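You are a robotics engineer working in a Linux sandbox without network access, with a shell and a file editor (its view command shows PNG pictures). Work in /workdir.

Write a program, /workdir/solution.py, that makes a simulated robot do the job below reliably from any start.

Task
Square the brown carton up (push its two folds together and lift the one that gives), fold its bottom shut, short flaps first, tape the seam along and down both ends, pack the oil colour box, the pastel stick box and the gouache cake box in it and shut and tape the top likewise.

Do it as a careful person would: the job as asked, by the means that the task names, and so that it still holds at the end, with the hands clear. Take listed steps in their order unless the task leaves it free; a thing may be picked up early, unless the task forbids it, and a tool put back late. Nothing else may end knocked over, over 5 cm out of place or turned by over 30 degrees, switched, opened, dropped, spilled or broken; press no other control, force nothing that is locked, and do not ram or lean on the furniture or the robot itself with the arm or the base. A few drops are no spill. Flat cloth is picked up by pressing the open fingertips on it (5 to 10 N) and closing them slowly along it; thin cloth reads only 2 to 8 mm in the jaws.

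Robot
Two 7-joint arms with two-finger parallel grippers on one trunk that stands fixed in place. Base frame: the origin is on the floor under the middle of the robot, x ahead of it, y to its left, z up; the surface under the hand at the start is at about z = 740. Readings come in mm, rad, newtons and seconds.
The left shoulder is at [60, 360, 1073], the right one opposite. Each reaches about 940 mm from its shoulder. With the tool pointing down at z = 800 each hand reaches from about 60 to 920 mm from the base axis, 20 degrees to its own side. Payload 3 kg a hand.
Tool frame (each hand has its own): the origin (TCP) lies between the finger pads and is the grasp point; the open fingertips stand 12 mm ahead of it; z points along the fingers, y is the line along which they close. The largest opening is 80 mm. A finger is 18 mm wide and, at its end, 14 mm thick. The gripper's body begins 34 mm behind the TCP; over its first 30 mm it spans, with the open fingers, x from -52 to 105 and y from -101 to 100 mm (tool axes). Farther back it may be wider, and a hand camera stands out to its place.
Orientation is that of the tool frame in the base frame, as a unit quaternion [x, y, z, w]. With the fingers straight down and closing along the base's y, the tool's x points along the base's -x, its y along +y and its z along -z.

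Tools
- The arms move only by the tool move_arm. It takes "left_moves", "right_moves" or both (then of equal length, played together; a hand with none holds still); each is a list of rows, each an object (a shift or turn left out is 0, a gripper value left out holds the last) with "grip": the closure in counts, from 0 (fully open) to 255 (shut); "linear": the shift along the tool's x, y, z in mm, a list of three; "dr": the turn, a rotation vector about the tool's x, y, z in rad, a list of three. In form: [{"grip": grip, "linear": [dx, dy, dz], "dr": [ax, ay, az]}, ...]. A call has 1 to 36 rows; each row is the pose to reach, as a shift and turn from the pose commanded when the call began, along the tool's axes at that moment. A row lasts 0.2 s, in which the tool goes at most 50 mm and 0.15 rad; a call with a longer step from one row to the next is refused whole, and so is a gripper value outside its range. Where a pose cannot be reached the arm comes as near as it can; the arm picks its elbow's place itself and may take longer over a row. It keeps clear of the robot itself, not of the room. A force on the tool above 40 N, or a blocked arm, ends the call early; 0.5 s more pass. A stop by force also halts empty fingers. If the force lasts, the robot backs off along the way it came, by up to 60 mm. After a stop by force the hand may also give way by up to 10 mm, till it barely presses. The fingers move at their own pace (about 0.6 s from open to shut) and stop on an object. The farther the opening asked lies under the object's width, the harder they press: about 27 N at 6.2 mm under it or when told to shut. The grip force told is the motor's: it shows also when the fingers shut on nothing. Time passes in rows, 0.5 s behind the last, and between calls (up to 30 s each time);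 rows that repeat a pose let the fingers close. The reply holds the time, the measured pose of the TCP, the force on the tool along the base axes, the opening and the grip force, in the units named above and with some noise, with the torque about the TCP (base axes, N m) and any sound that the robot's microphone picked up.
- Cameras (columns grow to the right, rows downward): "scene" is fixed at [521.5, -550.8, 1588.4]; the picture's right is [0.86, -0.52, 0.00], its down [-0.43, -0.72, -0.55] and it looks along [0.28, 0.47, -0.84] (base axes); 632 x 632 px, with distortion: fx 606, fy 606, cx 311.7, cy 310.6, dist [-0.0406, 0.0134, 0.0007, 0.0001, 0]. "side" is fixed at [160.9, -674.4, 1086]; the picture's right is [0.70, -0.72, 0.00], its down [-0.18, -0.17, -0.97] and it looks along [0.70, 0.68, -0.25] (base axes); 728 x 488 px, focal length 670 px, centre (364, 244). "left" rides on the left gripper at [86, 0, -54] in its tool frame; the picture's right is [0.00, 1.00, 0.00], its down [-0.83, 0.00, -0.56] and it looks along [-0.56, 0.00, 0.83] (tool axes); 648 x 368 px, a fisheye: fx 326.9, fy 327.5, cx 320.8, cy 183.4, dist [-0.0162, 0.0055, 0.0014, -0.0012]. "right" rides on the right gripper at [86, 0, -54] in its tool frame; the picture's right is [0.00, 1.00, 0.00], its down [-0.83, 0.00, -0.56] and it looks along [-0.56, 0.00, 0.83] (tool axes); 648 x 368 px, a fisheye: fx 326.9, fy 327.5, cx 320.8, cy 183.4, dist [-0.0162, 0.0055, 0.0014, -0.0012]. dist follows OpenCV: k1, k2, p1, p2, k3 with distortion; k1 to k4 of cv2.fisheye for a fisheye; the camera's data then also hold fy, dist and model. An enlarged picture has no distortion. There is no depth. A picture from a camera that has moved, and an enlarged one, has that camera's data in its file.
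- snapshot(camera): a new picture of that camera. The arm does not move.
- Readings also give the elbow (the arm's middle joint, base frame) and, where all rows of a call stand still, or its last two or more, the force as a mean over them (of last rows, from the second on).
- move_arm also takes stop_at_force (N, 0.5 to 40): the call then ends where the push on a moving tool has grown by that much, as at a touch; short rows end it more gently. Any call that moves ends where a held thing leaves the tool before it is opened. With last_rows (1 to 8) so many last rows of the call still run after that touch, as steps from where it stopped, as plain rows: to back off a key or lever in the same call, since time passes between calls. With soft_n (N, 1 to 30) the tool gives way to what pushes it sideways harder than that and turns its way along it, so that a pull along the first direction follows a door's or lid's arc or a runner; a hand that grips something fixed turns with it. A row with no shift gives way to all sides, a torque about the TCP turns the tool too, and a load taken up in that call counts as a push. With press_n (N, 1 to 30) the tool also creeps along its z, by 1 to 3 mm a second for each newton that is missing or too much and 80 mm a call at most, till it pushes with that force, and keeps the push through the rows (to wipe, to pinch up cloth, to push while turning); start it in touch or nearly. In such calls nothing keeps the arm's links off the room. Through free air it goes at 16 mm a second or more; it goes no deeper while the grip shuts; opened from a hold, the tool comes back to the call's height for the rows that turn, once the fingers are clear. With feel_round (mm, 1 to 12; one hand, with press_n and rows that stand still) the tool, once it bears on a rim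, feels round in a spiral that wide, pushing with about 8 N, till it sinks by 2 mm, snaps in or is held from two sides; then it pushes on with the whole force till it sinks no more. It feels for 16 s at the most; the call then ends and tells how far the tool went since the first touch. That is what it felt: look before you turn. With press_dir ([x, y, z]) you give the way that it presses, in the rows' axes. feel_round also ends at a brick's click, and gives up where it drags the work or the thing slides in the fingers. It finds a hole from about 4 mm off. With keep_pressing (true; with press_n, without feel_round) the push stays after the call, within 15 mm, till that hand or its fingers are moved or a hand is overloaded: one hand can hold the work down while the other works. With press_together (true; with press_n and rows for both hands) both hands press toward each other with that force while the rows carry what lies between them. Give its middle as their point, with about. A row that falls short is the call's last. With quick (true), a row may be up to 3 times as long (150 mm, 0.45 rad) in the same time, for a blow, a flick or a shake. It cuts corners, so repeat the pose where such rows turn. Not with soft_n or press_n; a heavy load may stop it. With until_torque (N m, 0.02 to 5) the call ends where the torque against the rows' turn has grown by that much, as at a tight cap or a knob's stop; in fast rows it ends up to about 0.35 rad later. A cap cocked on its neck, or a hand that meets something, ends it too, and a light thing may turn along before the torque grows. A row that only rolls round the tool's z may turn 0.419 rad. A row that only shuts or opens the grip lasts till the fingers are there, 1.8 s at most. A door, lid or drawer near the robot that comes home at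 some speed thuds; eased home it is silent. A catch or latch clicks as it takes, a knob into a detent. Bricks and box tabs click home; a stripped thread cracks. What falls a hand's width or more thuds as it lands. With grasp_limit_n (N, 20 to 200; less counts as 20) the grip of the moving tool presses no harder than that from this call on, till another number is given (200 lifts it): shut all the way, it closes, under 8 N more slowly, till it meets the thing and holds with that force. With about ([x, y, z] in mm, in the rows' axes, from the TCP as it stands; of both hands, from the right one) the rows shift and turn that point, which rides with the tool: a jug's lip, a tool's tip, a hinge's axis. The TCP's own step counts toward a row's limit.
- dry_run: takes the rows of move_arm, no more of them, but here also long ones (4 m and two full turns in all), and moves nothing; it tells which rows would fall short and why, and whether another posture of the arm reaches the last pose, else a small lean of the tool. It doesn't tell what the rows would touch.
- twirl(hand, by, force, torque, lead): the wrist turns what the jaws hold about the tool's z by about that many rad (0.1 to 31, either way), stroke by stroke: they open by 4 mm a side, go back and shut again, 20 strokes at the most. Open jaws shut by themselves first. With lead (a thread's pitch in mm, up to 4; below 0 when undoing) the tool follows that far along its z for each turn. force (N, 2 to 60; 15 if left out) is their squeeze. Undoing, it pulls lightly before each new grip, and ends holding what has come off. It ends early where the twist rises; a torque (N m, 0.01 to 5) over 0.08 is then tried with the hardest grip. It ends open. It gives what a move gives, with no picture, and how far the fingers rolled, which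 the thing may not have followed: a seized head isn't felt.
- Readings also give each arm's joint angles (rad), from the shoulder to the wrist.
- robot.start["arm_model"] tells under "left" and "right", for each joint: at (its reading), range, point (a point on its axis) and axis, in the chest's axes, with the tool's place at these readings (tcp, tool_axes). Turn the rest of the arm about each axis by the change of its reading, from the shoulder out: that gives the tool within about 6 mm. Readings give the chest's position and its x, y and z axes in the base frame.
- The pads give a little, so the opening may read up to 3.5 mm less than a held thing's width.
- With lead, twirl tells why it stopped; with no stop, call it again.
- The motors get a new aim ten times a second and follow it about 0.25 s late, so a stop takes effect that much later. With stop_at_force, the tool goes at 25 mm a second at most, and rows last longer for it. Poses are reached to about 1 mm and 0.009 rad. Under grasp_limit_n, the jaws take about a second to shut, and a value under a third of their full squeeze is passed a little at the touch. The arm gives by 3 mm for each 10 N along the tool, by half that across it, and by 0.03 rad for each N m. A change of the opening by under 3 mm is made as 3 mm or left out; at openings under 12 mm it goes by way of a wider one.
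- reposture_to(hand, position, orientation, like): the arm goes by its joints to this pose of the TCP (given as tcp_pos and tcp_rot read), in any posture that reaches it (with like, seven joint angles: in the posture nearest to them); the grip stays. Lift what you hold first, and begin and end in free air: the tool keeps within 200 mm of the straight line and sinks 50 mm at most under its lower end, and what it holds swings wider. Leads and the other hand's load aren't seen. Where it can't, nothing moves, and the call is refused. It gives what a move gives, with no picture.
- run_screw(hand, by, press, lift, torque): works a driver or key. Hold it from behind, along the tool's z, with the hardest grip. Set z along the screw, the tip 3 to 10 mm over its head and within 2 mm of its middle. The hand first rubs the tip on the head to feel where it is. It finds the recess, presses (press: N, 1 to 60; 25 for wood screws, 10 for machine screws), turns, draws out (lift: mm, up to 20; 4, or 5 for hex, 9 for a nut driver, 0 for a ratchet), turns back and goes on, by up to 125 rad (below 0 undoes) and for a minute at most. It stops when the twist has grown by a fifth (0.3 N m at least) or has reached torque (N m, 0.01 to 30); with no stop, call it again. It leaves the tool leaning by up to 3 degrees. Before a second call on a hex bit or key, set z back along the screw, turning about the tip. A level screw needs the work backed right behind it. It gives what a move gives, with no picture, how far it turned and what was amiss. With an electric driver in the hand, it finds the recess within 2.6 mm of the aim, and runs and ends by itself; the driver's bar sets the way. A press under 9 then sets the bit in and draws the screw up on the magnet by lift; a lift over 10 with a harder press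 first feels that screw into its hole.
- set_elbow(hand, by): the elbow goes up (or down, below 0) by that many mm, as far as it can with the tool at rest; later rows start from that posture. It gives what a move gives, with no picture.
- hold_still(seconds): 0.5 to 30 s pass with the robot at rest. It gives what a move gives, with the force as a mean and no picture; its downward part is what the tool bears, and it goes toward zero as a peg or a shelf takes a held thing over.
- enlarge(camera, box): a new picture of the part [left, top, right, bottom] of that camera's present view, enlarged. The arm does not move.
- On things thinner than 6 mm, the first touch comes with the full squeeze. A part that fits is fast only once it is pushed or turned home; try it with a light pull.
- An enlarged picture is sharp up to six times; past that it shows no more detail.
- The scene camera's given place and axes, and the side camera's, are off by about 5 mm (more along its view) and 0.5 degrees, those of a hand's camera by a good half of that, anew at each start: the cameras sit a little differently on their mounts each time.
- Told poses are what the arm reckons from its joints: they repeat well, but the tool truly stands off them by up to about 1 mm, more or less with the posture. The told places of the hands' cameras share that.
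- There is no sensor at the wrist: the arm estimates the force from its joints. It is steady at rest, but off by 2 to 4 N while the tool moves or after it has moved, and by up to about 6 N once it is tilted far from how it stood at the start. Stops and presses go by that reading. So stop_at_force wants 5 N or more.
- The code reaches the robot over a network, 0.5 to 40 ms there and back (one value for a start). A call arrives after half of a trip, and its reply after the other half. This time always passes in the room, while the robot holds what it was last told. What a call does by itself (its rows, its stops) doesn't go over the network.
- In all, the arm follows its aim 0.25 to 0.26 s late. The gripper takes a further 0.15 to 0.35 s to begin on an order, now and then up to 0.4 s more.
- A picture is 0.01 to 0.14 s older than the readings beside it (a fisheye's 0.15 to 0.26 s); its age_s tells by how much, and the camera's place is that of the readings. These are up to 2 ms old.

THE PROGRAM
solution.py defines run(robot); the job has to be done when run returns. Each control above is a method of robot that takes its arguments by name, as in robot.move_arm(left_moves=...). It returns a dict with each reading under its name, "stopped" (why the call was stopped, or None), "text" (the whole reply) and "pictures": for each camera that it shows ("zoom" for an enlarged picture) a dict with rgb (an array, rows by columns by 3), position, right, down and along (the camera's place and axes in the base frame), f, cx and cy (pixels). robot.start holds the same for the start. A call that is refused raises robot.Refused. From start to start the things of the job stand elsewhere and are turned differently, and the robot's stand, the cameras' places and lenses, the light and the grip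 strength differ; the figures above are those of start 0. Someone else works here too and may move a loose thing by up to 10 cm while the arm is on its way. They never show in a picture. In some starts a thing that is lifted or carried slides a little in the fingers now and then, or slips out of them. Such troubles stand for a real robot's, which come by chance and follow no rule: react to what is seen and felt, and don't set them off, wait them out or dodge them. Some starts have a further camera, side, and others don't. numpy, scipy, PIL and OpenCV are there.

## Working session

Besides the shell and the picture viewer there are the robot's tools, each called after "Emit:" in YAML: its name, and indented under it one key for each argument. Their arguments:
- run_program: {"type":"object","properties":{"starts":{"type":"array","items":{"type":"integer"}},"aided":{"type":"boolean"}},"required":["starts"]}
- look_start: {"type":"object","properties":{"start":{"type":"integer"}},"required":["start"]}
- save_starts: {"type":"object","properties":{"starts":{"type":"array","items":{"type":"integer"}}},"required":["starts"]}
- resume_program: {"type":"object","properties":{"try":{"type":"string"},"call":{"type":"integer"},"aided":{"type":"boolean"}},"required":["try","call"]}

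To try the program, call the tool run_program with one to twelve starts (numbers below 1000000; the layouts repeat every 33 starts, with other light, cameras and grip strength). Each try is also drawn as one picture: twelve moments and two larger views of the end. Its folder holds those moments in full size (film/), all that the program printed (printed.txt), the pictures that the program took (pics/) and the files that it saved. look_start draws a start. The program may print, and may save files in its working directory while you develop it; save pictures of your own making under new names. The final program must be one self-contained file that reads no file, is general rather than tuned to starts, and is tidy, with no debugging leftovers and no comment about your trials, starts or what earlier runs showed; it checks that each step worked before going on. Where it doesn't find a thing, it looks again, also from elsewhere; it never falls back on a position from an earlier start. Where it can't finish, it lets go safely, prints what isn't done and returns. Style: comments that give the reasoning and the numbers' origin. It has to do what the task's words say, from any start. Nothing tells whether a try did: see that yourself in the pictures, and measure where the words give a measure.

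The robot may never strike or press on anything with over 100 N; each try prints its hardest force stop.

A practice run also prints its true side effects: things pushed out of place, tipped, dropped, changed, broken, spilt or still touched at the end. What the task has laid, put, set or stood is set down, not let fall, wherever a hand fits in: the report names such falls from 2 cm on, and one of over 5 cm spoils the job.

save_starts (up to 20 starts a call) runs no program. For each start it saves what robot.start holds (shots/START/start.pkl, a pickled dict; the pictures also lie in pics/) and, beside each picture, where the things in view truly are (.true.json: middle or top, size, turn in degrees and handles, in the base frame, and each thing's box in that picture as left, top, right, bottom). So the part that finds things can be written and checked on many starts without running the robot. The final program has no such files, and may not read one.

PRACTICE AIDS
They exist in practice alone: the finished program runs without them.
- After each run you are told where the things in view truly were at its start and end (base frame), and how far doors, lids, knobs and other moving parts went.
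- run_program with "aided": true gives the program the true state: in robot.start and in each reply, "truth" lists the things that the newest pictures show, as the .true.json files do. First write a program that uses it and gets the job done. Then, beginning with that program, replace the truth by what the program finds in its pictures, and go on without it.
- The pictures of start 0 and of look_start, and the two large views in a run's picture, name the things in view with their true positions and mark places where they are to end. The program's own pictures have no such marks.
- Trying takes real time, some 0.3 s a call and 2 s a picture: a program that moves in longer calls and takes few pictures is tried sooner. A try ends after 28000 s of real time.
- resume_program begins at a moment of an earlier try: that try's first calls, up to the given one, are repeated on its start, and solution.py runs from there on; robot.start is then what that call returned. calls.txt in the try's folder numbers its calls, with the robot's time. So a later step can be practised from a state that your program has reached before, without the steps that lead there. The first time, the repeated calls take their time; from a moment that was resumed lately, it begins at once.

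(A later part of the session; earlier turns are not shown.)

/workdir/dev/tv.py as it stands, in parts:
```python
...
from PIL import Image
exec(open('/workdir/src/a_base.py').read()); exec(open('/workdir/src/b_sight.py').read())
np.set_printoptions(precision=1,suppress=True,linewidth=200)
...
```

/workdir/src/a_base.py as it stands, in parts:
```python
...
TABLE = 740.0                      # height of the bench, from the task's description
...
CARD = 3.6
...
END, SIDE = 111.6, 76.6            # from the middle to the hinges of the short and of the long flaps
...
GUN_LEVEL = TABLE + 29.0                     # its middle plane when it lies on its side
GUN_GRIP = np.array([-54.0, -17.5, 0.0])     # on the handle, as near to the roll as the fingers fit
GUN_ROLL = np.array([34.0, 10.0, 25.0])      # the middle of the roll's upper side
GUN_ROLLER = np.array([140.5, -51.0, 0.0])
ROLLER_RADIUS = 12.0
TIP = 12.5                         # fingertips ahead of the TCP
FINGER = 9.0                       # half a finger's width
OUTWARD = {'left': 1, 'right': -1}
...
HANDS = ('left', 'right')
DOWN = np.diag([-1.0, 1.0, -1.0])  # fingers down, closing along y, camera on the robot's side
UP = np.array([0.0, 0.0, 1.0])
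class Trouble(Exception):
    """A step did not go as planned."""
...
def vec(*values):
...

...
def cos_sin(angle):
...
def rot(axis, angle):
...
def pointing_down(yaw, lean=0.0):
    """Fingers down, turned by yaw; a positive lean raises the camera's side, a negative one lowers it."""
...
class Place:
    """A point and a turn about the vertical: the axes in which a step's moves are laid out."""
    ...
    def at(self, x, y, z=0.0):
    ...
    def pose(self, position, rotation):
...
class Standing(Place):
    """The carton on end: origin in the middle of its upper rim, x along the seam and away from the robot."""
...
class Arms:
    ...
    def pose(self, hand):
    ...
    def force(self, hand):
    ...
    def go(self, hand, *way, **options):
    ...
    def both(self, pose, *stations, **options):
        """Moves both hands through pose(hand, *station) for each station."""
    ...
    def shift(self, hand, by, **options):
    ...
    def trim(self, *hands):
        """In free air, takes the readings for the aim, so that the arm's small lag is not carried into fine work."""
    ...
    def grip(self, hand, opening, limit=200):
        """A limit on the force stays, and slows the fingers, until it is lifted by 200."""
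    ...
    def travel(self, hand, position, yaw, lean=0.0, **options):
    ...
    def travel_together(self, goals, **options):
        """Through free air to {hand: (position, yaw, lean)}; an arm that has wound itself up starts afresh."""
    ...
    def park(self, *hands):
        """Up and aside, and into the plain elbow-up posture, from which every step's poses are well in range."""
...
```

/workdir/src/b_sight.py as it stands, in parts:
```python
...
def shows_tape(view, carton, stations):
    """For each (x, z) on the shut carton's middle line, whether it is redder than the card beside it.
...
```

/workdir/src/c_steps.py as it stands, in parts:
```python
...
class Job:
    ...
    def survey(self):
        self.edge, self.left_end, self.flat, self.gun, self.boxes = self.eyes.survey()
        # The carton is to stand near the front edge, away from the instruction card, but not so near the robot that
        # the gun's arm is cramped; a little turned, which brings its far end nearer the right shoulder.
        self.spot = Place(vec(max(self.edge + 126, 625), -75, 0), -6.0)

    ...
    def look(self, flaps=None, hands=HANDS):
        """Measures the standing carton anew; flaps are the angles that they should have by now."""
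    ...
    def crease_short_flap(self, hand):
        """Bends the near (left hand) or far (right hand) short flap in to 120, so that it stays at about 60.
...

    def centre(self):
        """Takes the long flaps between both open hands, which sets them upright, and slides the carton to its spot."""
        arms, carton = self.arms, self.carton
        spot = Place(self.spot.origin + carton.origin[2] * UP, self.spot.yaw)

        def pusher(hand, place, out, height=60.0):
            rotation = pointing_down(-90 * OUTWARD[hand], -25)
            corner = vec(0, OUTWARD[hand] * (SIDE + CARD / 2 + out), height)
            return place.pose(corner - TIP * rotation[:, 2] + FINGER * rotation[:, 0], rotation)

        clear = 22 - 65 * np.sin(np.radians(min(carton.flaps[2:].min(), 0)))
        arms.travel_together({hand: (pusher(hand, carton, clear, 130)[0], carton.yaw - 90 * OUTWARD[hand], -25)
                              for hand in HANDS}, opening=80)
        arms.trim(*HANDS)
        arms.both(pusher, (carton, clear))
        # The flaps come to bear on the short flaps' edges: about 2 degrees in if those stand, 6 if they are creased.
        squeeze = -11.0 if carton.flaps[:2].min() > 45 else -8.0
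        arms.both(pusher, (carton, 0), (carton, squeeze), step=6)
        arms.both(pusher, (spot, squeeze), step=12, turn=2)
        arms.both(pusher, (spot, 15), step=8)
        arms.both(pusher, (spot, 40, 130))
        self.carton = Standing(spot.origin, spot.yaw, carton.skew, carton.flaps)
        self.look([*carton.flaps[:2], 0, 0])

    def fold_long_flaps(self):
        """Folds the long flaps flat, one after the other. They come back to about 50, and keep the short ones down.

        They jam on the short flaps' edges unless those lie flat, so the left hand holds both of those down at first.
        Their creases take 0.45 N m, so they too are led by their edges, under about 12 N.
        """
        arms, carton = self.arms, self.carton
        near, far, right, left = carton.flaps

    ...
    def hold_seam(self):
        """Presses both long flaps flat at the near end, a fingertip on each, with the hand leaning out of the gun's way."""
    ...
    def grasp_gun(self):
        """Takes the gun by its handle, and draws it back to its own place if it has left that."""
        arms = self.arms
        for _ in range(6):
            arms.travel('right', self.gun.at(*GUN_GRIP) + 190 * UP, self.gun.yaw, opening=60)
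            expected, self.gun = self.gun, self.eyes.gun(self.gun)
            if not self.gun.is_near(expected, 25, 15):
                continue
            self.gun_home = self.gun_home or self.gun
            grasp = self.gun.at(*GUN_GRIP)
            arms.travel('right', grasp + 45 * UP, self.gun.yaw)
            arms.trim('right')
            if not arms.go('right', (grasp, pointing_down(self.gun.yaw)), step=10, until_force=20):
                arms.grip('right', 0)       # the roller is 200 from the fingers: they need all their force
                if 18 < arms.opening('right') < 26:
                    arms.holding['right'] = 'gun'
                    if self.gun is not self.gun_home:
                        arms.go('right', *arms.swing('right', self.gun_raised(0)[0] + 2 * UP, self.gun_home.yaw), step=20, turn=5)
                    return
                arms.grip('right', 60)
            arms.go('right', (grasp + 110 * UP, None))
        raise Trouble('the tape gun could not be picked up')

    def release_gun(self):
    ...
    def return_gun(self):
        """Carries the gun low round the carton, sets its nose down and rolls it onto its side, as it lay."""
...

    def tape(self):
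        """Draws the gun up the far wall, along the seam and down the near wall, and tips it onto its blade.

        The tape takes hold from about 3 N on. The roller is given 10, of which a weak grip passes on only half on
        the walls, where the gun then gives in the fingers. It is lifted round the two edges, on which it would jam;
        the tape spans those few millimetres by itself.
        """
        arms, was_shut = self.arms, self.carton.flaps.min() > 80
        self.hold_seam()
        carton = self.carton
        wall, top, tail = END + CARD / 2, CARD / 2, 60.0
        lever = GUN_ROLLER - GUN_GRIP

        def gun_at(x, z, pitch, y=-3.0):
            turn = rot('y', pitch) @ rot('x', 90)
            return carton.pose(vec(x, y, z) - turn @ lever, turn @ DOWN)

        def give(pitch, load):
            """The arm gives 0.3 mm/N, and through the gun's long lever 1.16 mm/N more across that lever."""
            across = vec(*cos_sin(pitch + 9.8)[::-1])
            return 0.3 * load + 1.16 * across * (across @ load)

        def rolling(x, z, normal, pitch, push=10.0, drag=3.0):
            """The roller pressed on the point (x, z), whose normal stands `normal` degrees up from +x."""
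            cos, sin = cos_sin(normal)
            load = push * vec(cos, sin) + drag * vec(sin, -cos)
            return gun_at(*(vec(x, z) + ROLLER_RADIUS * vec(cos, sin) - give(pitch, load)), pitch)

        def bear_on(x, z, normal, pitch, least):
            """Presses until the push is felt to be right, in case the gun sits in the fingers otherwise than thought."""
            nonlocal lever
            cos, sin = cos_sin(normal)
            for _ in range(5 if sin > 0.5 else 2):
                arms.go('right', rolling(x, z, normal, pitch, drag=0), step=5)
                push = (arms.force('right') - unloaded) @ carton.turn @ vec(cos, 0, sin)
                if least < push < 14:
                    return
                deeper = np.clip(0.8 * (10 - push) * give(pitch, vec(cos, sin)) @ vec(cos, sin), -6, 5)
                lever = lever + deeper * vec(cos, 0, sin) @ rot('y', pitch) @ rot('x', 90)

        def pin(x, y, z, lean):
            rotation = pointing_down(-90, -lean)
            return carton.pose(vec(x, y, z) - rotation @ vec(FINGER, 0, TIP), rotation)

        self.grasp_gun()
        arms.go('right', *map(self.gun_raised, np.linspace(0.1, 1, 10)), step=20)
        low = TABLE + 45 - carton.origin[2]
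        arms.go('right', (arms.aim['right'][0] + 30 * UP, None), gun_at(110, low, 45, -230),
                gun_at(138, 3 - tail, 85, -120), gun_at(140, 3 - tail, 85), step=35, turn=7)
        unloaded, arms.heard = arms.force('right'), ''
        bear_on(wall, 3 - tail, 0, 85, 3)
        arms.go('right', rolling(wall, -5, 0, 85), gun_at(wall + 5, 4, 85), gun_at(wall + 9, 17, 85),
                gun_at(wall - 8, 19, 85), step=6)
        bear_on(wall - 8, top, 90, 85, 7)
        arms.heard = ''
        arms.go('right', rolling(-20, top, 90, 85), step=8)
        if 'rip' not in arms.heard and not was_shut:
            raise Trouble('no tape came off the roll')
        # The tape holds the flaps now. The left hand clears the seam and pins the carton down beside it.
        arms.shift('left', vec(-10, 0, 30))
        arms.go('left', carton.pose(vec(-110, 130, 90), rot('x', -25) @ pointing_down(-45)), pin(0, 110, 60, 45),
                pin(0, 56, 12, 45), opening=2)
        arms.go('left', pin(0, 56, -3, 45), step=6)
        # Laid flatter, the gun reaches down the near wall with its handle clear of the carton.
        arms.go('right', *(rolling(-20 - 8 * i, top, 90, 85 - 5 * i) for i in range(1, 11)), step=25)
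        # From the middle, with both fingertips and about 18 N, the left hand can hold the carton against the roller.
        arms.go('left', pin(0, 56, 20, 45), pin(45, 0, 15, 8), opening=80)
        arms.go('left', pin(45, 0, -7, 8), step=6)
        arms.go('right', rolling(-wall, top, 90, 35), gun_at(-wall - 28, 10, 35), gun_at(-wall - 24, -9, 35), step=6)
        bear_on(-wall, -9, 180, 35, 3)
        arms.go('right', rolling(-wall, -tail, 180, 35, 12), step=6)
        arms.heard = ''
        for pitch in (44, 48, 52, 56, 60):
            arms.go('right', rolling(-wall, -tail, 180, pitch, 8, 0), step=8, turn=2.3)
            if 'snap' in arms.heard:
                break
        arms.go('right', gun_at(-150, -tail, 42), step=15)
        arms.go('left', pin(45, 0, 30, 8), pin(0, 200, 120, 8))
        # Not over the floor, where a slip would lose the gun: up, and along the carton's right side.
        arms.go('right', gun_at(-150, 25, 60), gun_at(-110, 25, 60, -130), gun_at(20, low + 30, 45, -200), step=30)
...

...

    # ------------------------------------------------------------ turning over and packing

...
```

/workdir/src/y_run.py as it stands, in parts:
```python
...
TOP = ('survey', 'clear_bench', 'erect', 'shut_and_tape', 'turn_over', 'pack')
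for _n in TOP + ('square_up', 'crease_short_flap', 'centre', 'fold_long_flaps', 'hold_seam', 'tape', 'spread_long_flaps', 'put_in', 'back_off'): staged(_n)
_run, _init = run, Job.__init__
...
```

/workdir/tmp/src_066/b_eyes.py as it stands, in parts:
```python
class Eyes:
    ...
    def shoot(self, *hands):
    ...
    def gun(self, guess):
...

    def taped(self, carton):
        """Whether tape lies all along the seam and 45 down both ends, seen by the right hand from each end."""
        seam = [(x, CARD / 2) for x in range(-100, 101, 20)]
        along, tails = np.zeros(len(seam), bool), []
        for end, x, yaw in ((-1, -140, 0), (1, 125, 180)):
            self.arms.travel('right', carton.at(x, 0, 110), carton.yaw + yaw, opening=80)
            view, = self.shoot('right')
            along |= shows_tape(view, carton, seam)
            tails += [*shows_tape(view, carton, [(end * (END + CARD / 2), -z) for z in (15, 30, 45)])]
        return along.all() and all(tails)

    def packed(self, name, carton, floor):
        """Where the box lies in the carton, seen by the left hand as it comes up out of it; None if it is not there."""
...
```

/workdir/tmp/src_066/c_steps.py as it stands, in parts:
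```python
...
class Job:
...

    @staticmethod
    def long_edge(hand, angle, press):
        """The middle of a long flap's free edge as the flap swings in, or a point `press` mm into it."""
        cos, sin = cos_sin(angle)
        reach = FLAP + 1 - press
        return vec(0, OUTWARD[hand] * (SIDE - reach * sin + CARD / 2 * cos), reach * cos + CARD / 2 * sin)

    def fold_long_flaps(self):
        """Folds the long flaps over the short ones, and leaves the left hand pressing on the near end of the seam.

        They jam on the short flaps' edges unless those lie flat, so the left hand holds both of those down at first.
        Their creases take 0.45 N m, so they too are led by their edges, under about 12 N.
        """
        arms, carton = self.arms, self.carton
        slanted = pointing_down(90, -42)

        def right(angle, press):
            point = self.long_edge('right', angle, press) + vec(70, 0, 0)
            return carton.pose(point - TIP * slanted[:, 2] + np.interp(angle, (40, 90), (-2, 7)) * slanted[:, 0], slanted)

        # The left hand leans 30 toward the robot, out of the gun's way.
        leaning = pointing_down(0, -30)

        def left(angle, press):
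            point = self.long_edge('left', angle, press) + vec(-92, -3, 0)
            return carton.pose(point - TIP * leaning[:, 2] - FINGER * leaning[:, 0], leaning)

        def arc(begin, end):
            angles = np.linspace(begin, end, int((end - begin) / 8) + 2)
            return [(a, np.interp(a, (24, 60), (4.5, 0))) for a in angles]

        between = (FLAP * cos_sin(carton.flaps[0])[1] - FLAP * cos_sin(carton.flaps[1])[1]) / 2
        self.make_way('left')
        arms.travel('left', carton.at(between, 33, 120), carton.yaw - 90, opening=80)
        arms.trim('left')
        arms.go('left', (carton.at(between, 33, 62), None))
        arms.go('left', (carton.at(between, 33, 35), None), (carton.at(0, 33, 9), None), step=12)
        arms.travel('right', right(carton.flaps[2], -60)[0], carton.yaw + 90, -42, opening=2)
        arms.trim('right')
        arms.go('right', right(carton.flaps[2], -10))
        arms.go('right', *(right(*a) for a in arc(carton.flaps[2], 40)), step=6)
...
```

View /workdir/tmp/a.png

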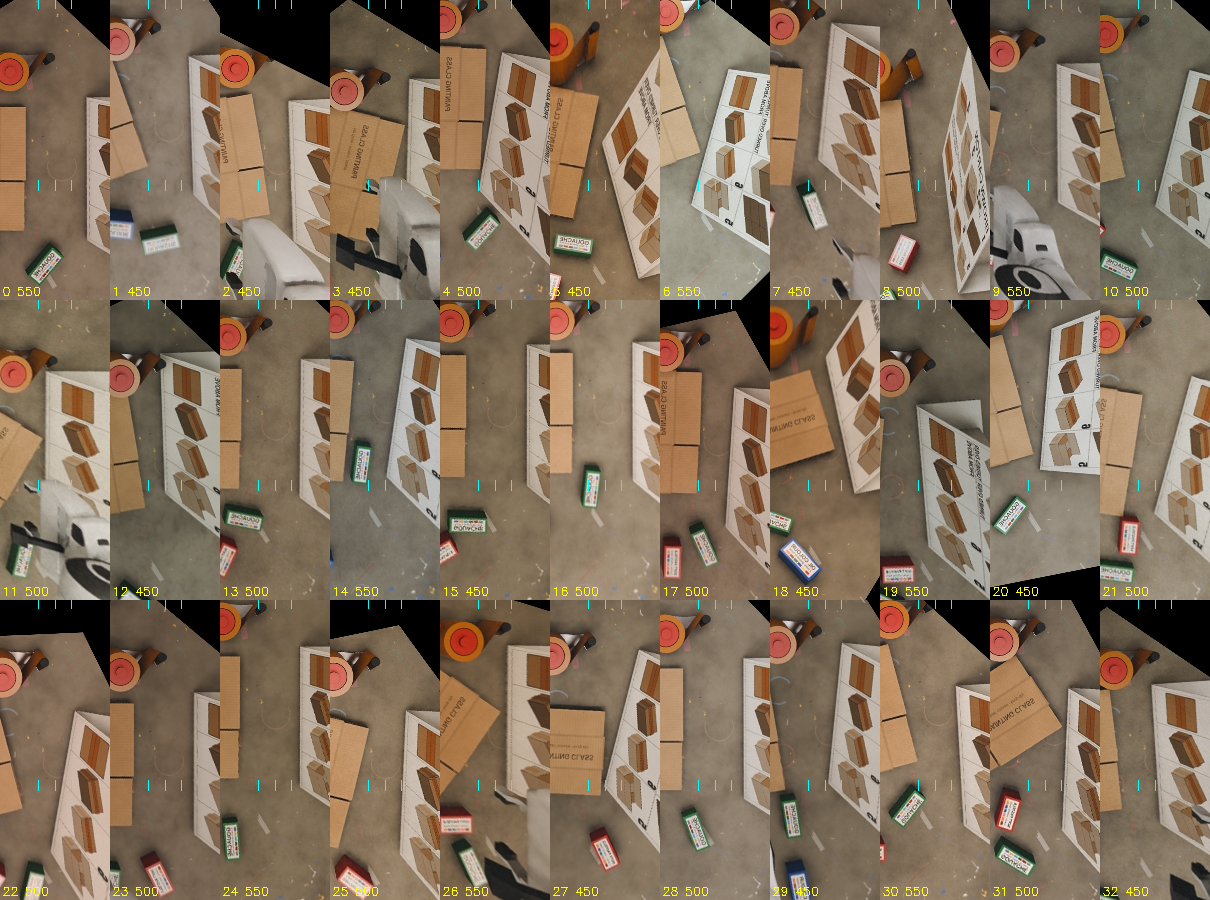

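```bash
cd /workdir && cp -r src tmp/src_069 && python3 - <<'E'
import re
p='src/a_base.py'; s=open(p).read()
s=s.replace("GUN_GRIP = np.array([-54.0, -17.5, 0.0])     # on the handle, as near to the roll as the fingers fit","GUN_GRIP = np.array([-39.0, -17.5, 0.0])     # at the front end of the handle, which ends at -27")
open(p,'w').write(s)

p='src/b_eyes.py'; s=open(p).read()
a=s.index("    def taped(self"); b=s.index("    def packed(self")
s=s[:a]+'''    def taped(self, carton):
        """Whether tape lies 45 down the near end, all along the seam, and 45 down the far end."""
        seam = [(x, CARD / 2) for x in range(-100, 101, 20)]
        along, tails = np.zeros(len(seam), bool), []
        for end, x, yaw in ((-1, -140, 0), (1, 125, 180)):
            self.arms.travel('right', carton.at(x, 0, 110), carton.yaw + yaw, opening=80)
            view, = self.shoot('right')
            along |= shows_tape(view, carton, seam)
            tails.append(shows_tape(view, carton, [(end * (END + CARD / 2), -z) for z in (15, 30, 45)]).all())
        return tails[0], along.all(), tails[1]

'''+s[b:]
open(p,'w').write(s)

p='src/c_steps.py'; s=open(p).read()
s=s.replace("self.spot = Place(vec(max(self.edge + 126, 625), -75, 0), -6.0)","self.spot = Place(vec(max(self.edge + 126, 628), -55, 0), -6.0)")
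a=s.index("    def centre(self):"); b=s.index("    def fold_long_flaps(self):")
s=s[:a]+'''    @staticmethod
    def pusher(hand, place, out, height):
        """The open fingertips against a wall or flap that stands `out` from the place's middle, on the hand's side."""
        rotation = pointing_down(-90 * OUTWARD[hand], -25)
        corner = vec(0, OUTWARD[hand] * (out + CARD / 2), height)
        return place.pose(corner - TIP * rotation[:, 2] + FINGER * rotation[:, 0], rotation)

    def slide(self, begin, end, half, height, clear, squeeze):
        """Comes down on both sides of the carton, squeezes it, and slides it from one Place to the other."""
        arms, above = self.arms, height + 70
        arms.travel_together({hand: (self.pusher(hand, begin, half + clear, above)[0], begin.yaw - 90 * OUTWARD[hand], -25)
                              for hand in HANDS}, opening=80)
        arms.trim(*HANDS)
        arms.both(self.pusher, (begin, half + clear, height))
        arms.both(self.pusher, (begin, half, height), (begin, half - squeeze, height), step=6)
        stations = [Place(begin.origin + (end.origin - begin.origin) * k, begin.yaw + (end.yaw - begin.yaw) * k)
                    for k in np.linspace(0, 1, int(abs(end.yaw - begin.yaw) / 5) + 2)[1:]]
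        arms.both(self.pusher, *((place, half - squeeze, height) for place in stations), step=12)
        arms.both(self.pusher, (end, half + 15, height), step=8)
        arms.both(self.pusher, (end, half + 30, above))

    def centre(self):
        """Takes the long flaps between both hands, which sets them upright, and slides the carton to its spot."""
        carton = self.carton
        spot = Place(self.spot.origin + carton.origin[2] * UP, self.spot.yaw)
        clear = 22 - 65 * np.sin(np.radians(min(carton.flaps[2:].min(), 0)))
        # The flaps come to bear on the short flaps' edges: about 2 degrees in if those stand, 6 if they are creased.
        self.slide(carton, spot, SIDE, 60, clear, 11 if carton.flaps[:2].min() > 45 else 8)
        self.carton = Standing(spot.origin, spot.yaw, carton.skew, carton.flaps)
        self.look([*carton.flaps[:2], 0, 0])

    def turn_round(self):
        """Turns the shut carton half round in three strokes, by its long walls, its ends and its long walls again."""
        carton = self.carton
        spot = Place(self.spot.origin + carton.origin[2] * UP, self.spot.yaw)
        pivot = vec(max(self.edge + 135, 610), *spot.origin[1:])       # its corners swing 137 out
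        # 3.5 mm give about 6 N, twice what the packed carton weighs.
        self.slide(carton, Place(pivot, 45), SIDE, -25, 18, 3.5)
        self.slide(Place(pivot, -45), Place(pivot, 45), END, -25, 18, 3.5)
        self.slide(Place(pivot, -45), spot, SIDE, -25, 18, 3.5)
        self.carton = Standing(spot.origin, spot.yaw, carton.skew, carton.flaps)
        self.look()

'''+s[b:]

s=s.replace("""            arms.travel('right', self.gun.at(*GUN_GRIP) + 190 * UP, self.gun.yaw, opening=60)""","""            arms.travel('right', self.gun.at(*GUN_GRIP) + 190 * UP, self.gun.yaw, opening=44)""")
s=s.replace("""                arms.grip('right', 0)       # the roller is 200 from the fingers: they need all their force""","""                arms.grip('right', 0)       # the roller is 183 from the fingers: they need all their force""")
s=s.replace("""                arms.grip('right', 60)
            arms.go('right', (grasp + 110 * UP, None))""","""                arms.grip('right', 44)
            arms.go('right', (grasp + 110 * UP, None))""")
s=s.replace("""        arms.grip('right', 60)
        arms.shift('right', 150 * UP)""","""        arms.grip('right', 44)
        arms.shift('right', 150 * UP)""")

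a=s.index("    def tape(self):"); b=s.index("    # ------------------------------------------------------------ turning over and packing")
s=s[:a]+'''    def tape(self):
        """Draws the gun along the seam and down the near wall, and tips it onto its blade.

        The tape takes hold from about 5 N on. The handle prises the jaws open at 0.028 N m for each newton of their
        force, so the gun is aimed at the card along its own length. At the far wall there is no room for that: there
        it hangs, and only a strong grip can begin the strip on that wall. The roller is lifted round the edges, on
        which it would jam; the tape spans those few millimetres by itself.
        """
        arms, was_shut = self.arms, self.carton.flaps.min() > 80
        self.hold_seam()
        carton = self.carton
        wall, top, tail = END + CARD / 2, CARD / 2, 60.0
        lever = GUN_ROLLER - GUN_GRIP

        def gun_at(x, z, pitch, y=-3.0):
            turn = rot('y', pitch) @ rot('x', 90)
            return carton.pose(vec(x, y, z) - turn @ lever, turn @ DOWN)

        def give(pitch, load):
            """The arm gives 0.3 mm/N, and through the gun's long lever 1 mm/N more across that lever."""
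            across = vec(*cos_sin(pitch + 10.6)[::-1])
            return 0.3 * load + across * (across @ load)

        def rolling(x, z, normal, pitch, push=10.0, drag=3.0):
            """The roller pressed on the point (x, z), whose normal stands `normal` degrees up from +x."""
            cos, sin = cos_sin(normal)
            load = push * vec(cos, sin) + drag * vec(sin, -cos)
            return gun_at(*(vec(x, z) + ROLLER_RADIUS * vec(cos, sin) - give(pitch, load)), pitch)

        def bear_on(x, z, normal, pitch, least, tries):
            """Presses until the push is felt to be right, in case the gun sits in the fingers otherwise than thought."""
            nonlocal lever
            cos, sin = cos_sin(normal)
            unloaded = arms.force('right')
            for _ in range(tries):
                arms.go('right', rolling(x, z, normal, pitch, drag=0), step=4)
                push = (arms.force('right') - unloaded) @ carton.turn @ vec(cos, 0, sin)
                if least < push < 15:
                    return
                deeper = np.clip(0.8 * (10 - push) * give(pitch, vec(cos, sin)) @ vec(cos, sin), -6, 5)
                lever = lever + deeper * vec(cos, 0, sin) @ rot('y', pitch) @ rot('x', 90)

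        def pin(x, y, z, lean):
            rotation = pointing_down(-90, -lean)
            return carton.pose(vec(x, y, z) - rotation @ vec(FINGER, 0, TIP), rotation)

        arms.park('right')
        self.grasp_gun()
        strong = arms.last['right_grasp_force'] > 33
        arms.go('right', *map(self.gun_raised, np.linspace(0.1, 1, 10)), step=20)
        low = TABLE + 30 - carton.origin[2]
        arms.go('right', (arms.aim['right'][0] + 15 * UP, None), gun_at(100, low, 45, -260), gun_at(110, low, 85, -190),
                step=25, turn=7)
        if strong:
            arms.go('right', gun_at(134, 3 - tail, 85, -120), gun_at(134, 3 - tail, 85), step=25)
            bear_on(wall, 3 - tail, 0, 85, 3, 2)
            arms.go('right', rolling(wall, -5, 0, 85), gun_at(wall + 5, 4, 85), gun_at(wall + 9, 17, 85),
                    gun_at(wall - 8, 21, 90), step=6)
        else:
            arms.go('right', gun_at(wall - 8, 26, 90, -130), gun_at(wall - 8, 26, 90), step=25)
        arms.heard = ''
        bear_on(wall - 8, top, 90, 90, 7, 5)
        arms.go('right', rolling(-20, top, 90, 90), step=8)
        if 'rip' not in arms.heard and not was_shut:
            raise Trouble('no tape came off the roll')
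        # The tape holds the flaps now. The left hand clears the seam and pins the carton down beside it.
        arms.shift('left', vec(-10, 0, 30))
        arms.go('left', carton.pose(vec(-110, 130, 90), rot('x', -25) @ pointing_down(-45)), pin(0, 110, 60, 45),
                pin(0, 56, 12, 45), opening=2)
        arms.go('left', pin(0, 56, -3, 45), step=6)
        arms.go('right', rolling(3 - wall, top, 90, 90), gun_at(-wall - 4, 17, 90), step=8)
        arms.go('right', *(gun_at(-wall - 4 - 2 * i, 17 - i, 90 - 7 * i) for i in range(1, 11)), step=30)
        # From the middle, with both fingertips and about 18 N, the left hand can hold the carton against the roller.
        arms.go('left', pin(0, 56, 20, 45), pin(35, 0, 15, 8), opening=80)
        arms.go('left', pin(35, 0, -7, 8), step=6)
        arms.go('right', gun_at(-wall - 22, -9, 20), step=6)
        bear_on(-wall, -9, 180, 20, 6, 3)
        arms.go('right', rolling(-wall, -tail, 180, 20, 11), step=6)
        arms.heard = ''
        arms.go('right', *(rolling(-wall, -tail, 180, pitch, 4, 0) for pitch in (20, 26, 32, 38, 44)), step=15)
        for pitch in (48, 52, 56, 60):
            if 'snap' not in arms.heard:
                arms.go('right', rolling(-wall, -tail, 180, pitch, 6, 0), step=8, turn=2.3)
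        arms.go('right', gun_at(-145, -tail, 45), step=15)
        arms.go('left', pin(35, 0, 30, 8), pin(0, 200, 120, 8))
        # Not over the floor, where a slip would lose the gun: up, and along the carton's right side.
        arms.go('right', gun_at(-145, 25, 60), gun_at(-110, 25, 60, -130), gun_at(20, low + 45, 45, -200), step=30)
        self.passes += 1
        self.return_gun()

    def shut_and_tape(self):
        """Does what the upper end needs next, as it is seen, until it is taped."""
        for _ in range(12):
            if self.gun_home:                 # it has slipped
                self.grasp_gun()
                self.release_gun()
            near, far, right, left = self.carton.flaps
            if min(right, left) > 80:         # nothing but tape keeps them so flat
                self.arms.park('left')
                near_end, seam, far_end = self.eyes.taped(self.carton)
                if near_end and seam and far_end:
                    break
                if self.passes > 3:
                    print('The tape does not show all along the seam and down both ends.')
                    break
                if near_end and not far_end:
                    self.arms.park('right')
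                    self.turn_round()
            if min(right, left) > 35:
                self.tape()
                self.look()
            elif right > 30:
                self.fold_long_flaps()
            elif min(near, far) < 50:
                self.crease_short_flap('right' if far < 50 else 'left')
            else:
                self.centre()
                self.fold_long_flaps()
        else:
            raise Trouble('the flaps do not stay shut')
        self.passes = 0
        self.arms.park(*HANDS)

'''+s[b:]
open(p,'w').write(s)
p='src/y_run.py'; s=open(p).read()
s=s.replace("'hold_seam', 'tape',","'hold_seam', 'tape', 'turn_round',")
open(p,'w').write(s)
E
cat dev/mock.py; dev/callat 069:100 crease_short_flap
```

```text
# mock.py RUN : plays solution.py against a kinematic stub that hands out RUN's pictures (catches Python errors only)
import sys,os,glob,pickle,numpy as np,shutil
from scipy.spatial.transform import Rotation as Ro
run=sys.argv[1]; shutil.rmtree('/workdir/tmp/mock',ignore_errors=True); os.makedirs('/workdir/tmp/mock'); os.chdir('/workdir/tmp/mock')
ns={}; exec(compile(open('/workdir/solution.py').read(),'solution.py','exec'),ns)
pics=[(p,o['truth']) for f in sorted(glob.glob(f'/workdir/runs/{run}/obs/*.pkl')) for o in [pickle.load(open(f,'rb'))] for p in o['pics']]
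class R:
    class Refused(Exception): pass
    def __init__(s):
        s.p={'left':np.array([570.,208,978]),'right':np.array([540.,-200,1077])}; s.r={h:np.diag([-1.,1,-1]) for h in s.p}; s.o={h:80. for h in s.p}; s.t=0; s.k=0; s.start=s.reply(); s.calls=0
    def reply(s):
        d=dict(t=s.t,stopped=None,text='heard: rip, snap')
        for h,sd in (('left',1),('right',-1)):
            v=s.p[h]-ns['SHOULDER'][h]; q7=sd*((np.degrees(np.arctan2(s.r[h][1,1],s.r[h][0,1]))-90-np.degrees(np.arctan2(v[1],v[0]))))
            d.update({h+'_tcp_pos':s.p[h].tolist(),h+'_tcp_rot':Ro.from_matrix(s.r[h]).as_quat().tolist(),h+'_contact_force':[0,0,0],h+'_moment':[0,0,0],h+'_opening':s.o[h],h+'_grasp_force':0,h+'_joint angles':[0,0,0,2,0,1,np.radians((q7+225)%360-225)]})
        return d
    def move_arm(s,**a):
        s.calls+=1
        for h in s.p:
            rows=a.get(h+'_moves')
            if not rows: continue
            assert len(rows)<=36
            l=np.array([[0,0,0]]+[r.get('linear',[0,0,0]) for r in rows]); q=Ro.from_rotvec([[0,0,0]]+[r.get('dr',[0,0,0]) for r in rows])
            assert np.linalg.norm(np.diff(l,axis=0),axis=1).max()<=50 and (q[:-1].inv()*q[1:]).magnitude().max()<=.15
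            s.p[h]=s.p[h]+s.r[h]@l[-1]; s.r[h]=s.r[h]@q[-1].as_matrix(); s.t+=.2*len(rows)/sum(k.endswith('moves') for k in a)
            if 'grip' in rows[-1]:
                g=rows[-1]['grip']; s.o[h]=80*(1-g/255) if g<255 else (s.o[h]-21 if h=='left' else 3 if s.o[h]<55 else 22)
        s.t+=.5; return s.reply()
    def hold_still(s,seconds): s.t+=seconds; return s.reply()
    def reposture_to(s,hand,position,orientation,like=None): s.p[hand]=np.array(position); s.r[hand]=Ro.from_quat(orientation).as_matrix(); return s.reply()
    def snapshot(s,camera):
        c=s.p[camera]+s.r[camera]@[86,0,-54]
        i=min((i for i,(p,_) in enumerate(pics) if p['hand']==camera),key=lambda i: np.linalg.norm(pics[i][0]['position']-c)+60*np.linalg.norm(pics[i][0]['right']-s.r[camera][:,1])+(i-s.k)*(12 if i>s.k else -40)+30*(i==s.k))
        s.k=i; return dict(pictures={camera:pics[i][0]},truth=list(pics[i][1].values()))
Eyes,Place=ns['Eyes'],ns['Place']; seen={}
def ideal(kind,f):
    f0=getattr(Eyes,kind)
    def g(self,*a):
        seen[kind]=seen.get(kind,0)+1
        if seen[kind]<3:
            try: f0(self,*a)
            except ns['Trouble'] as e: print('(mock)',kind,e)
        return f(*a)
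    setattr(Eyes,kind,g)
for k,f in dict(box=lambda n,g,*a:g,gun=lambda g,*a:g,flat=lambda g,*a:g,standing=lambda g,*a:g,lying=lambda g,*a:(g,70),taped=lambda *a:True,packed=lambda n,c,fl,*a:Place(np.r_[c.origin[:2],fl+ns['BOXES'][n][2]],c.yaw+90)).items(): ideal(k,f)
r=R(); ns['run'](r); print('mock ended t',round(r.t),'calls',r.calls)
runs/069_start100 t=212.7 242.9 832.6 863.3
131 211.7 s move_arm
132 212.7 s hold_still
133 212.8 s snapshot
--
149 241.8 s move_arm
150 242.9 s hold_still
151 242.9 s snapshot
152 242.9 s snapshot
153 246.8 s move_arm
--
474 831.6 s move_arm
475 832.6 s hold_still
476 832.6 s snapshot
477 832.7 s snapshot
--
492 862.3 s move_arm
493 863.3 s hold_still
494 863.3 s snapshot
495 863.4 s snapshot
```

```bash
cd /workdir; wc -l src/*.py dev/*
```

```text
   277 src/a_base.py
   104 src/b_eyes.py
   433 src/b_sight.py
   771 src/c_steps.py
    21 src/d_run.py
    32 src/y_run.py
    92 src/z_dev.py
    78 dev/b_truth.py
     3 dev/callat
    36 dev/cam.py
    55 dev/cl.py
     7 dev/e1.py
     3 dev/env.py
    34 dev/fl.py
    34 dev/gn.py
    33 dev/kin.py
     3 dev/last.sh
     3 dev/lg
   124 dev/lib0.py
     3 dev/m
     2 dev/mk.sh
    46 dev/mock.py
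    14 dev/mont.py
    12 dev/ob.py
    80 dev/pk.py
     2 dev/pr
    24 dev/sq.py
    11 dev/summ.py
     9 dev/t_card.py
     8 dev/tail.py
    31 dev/tv.py
    52 dev/x1.py
  2437 total
```

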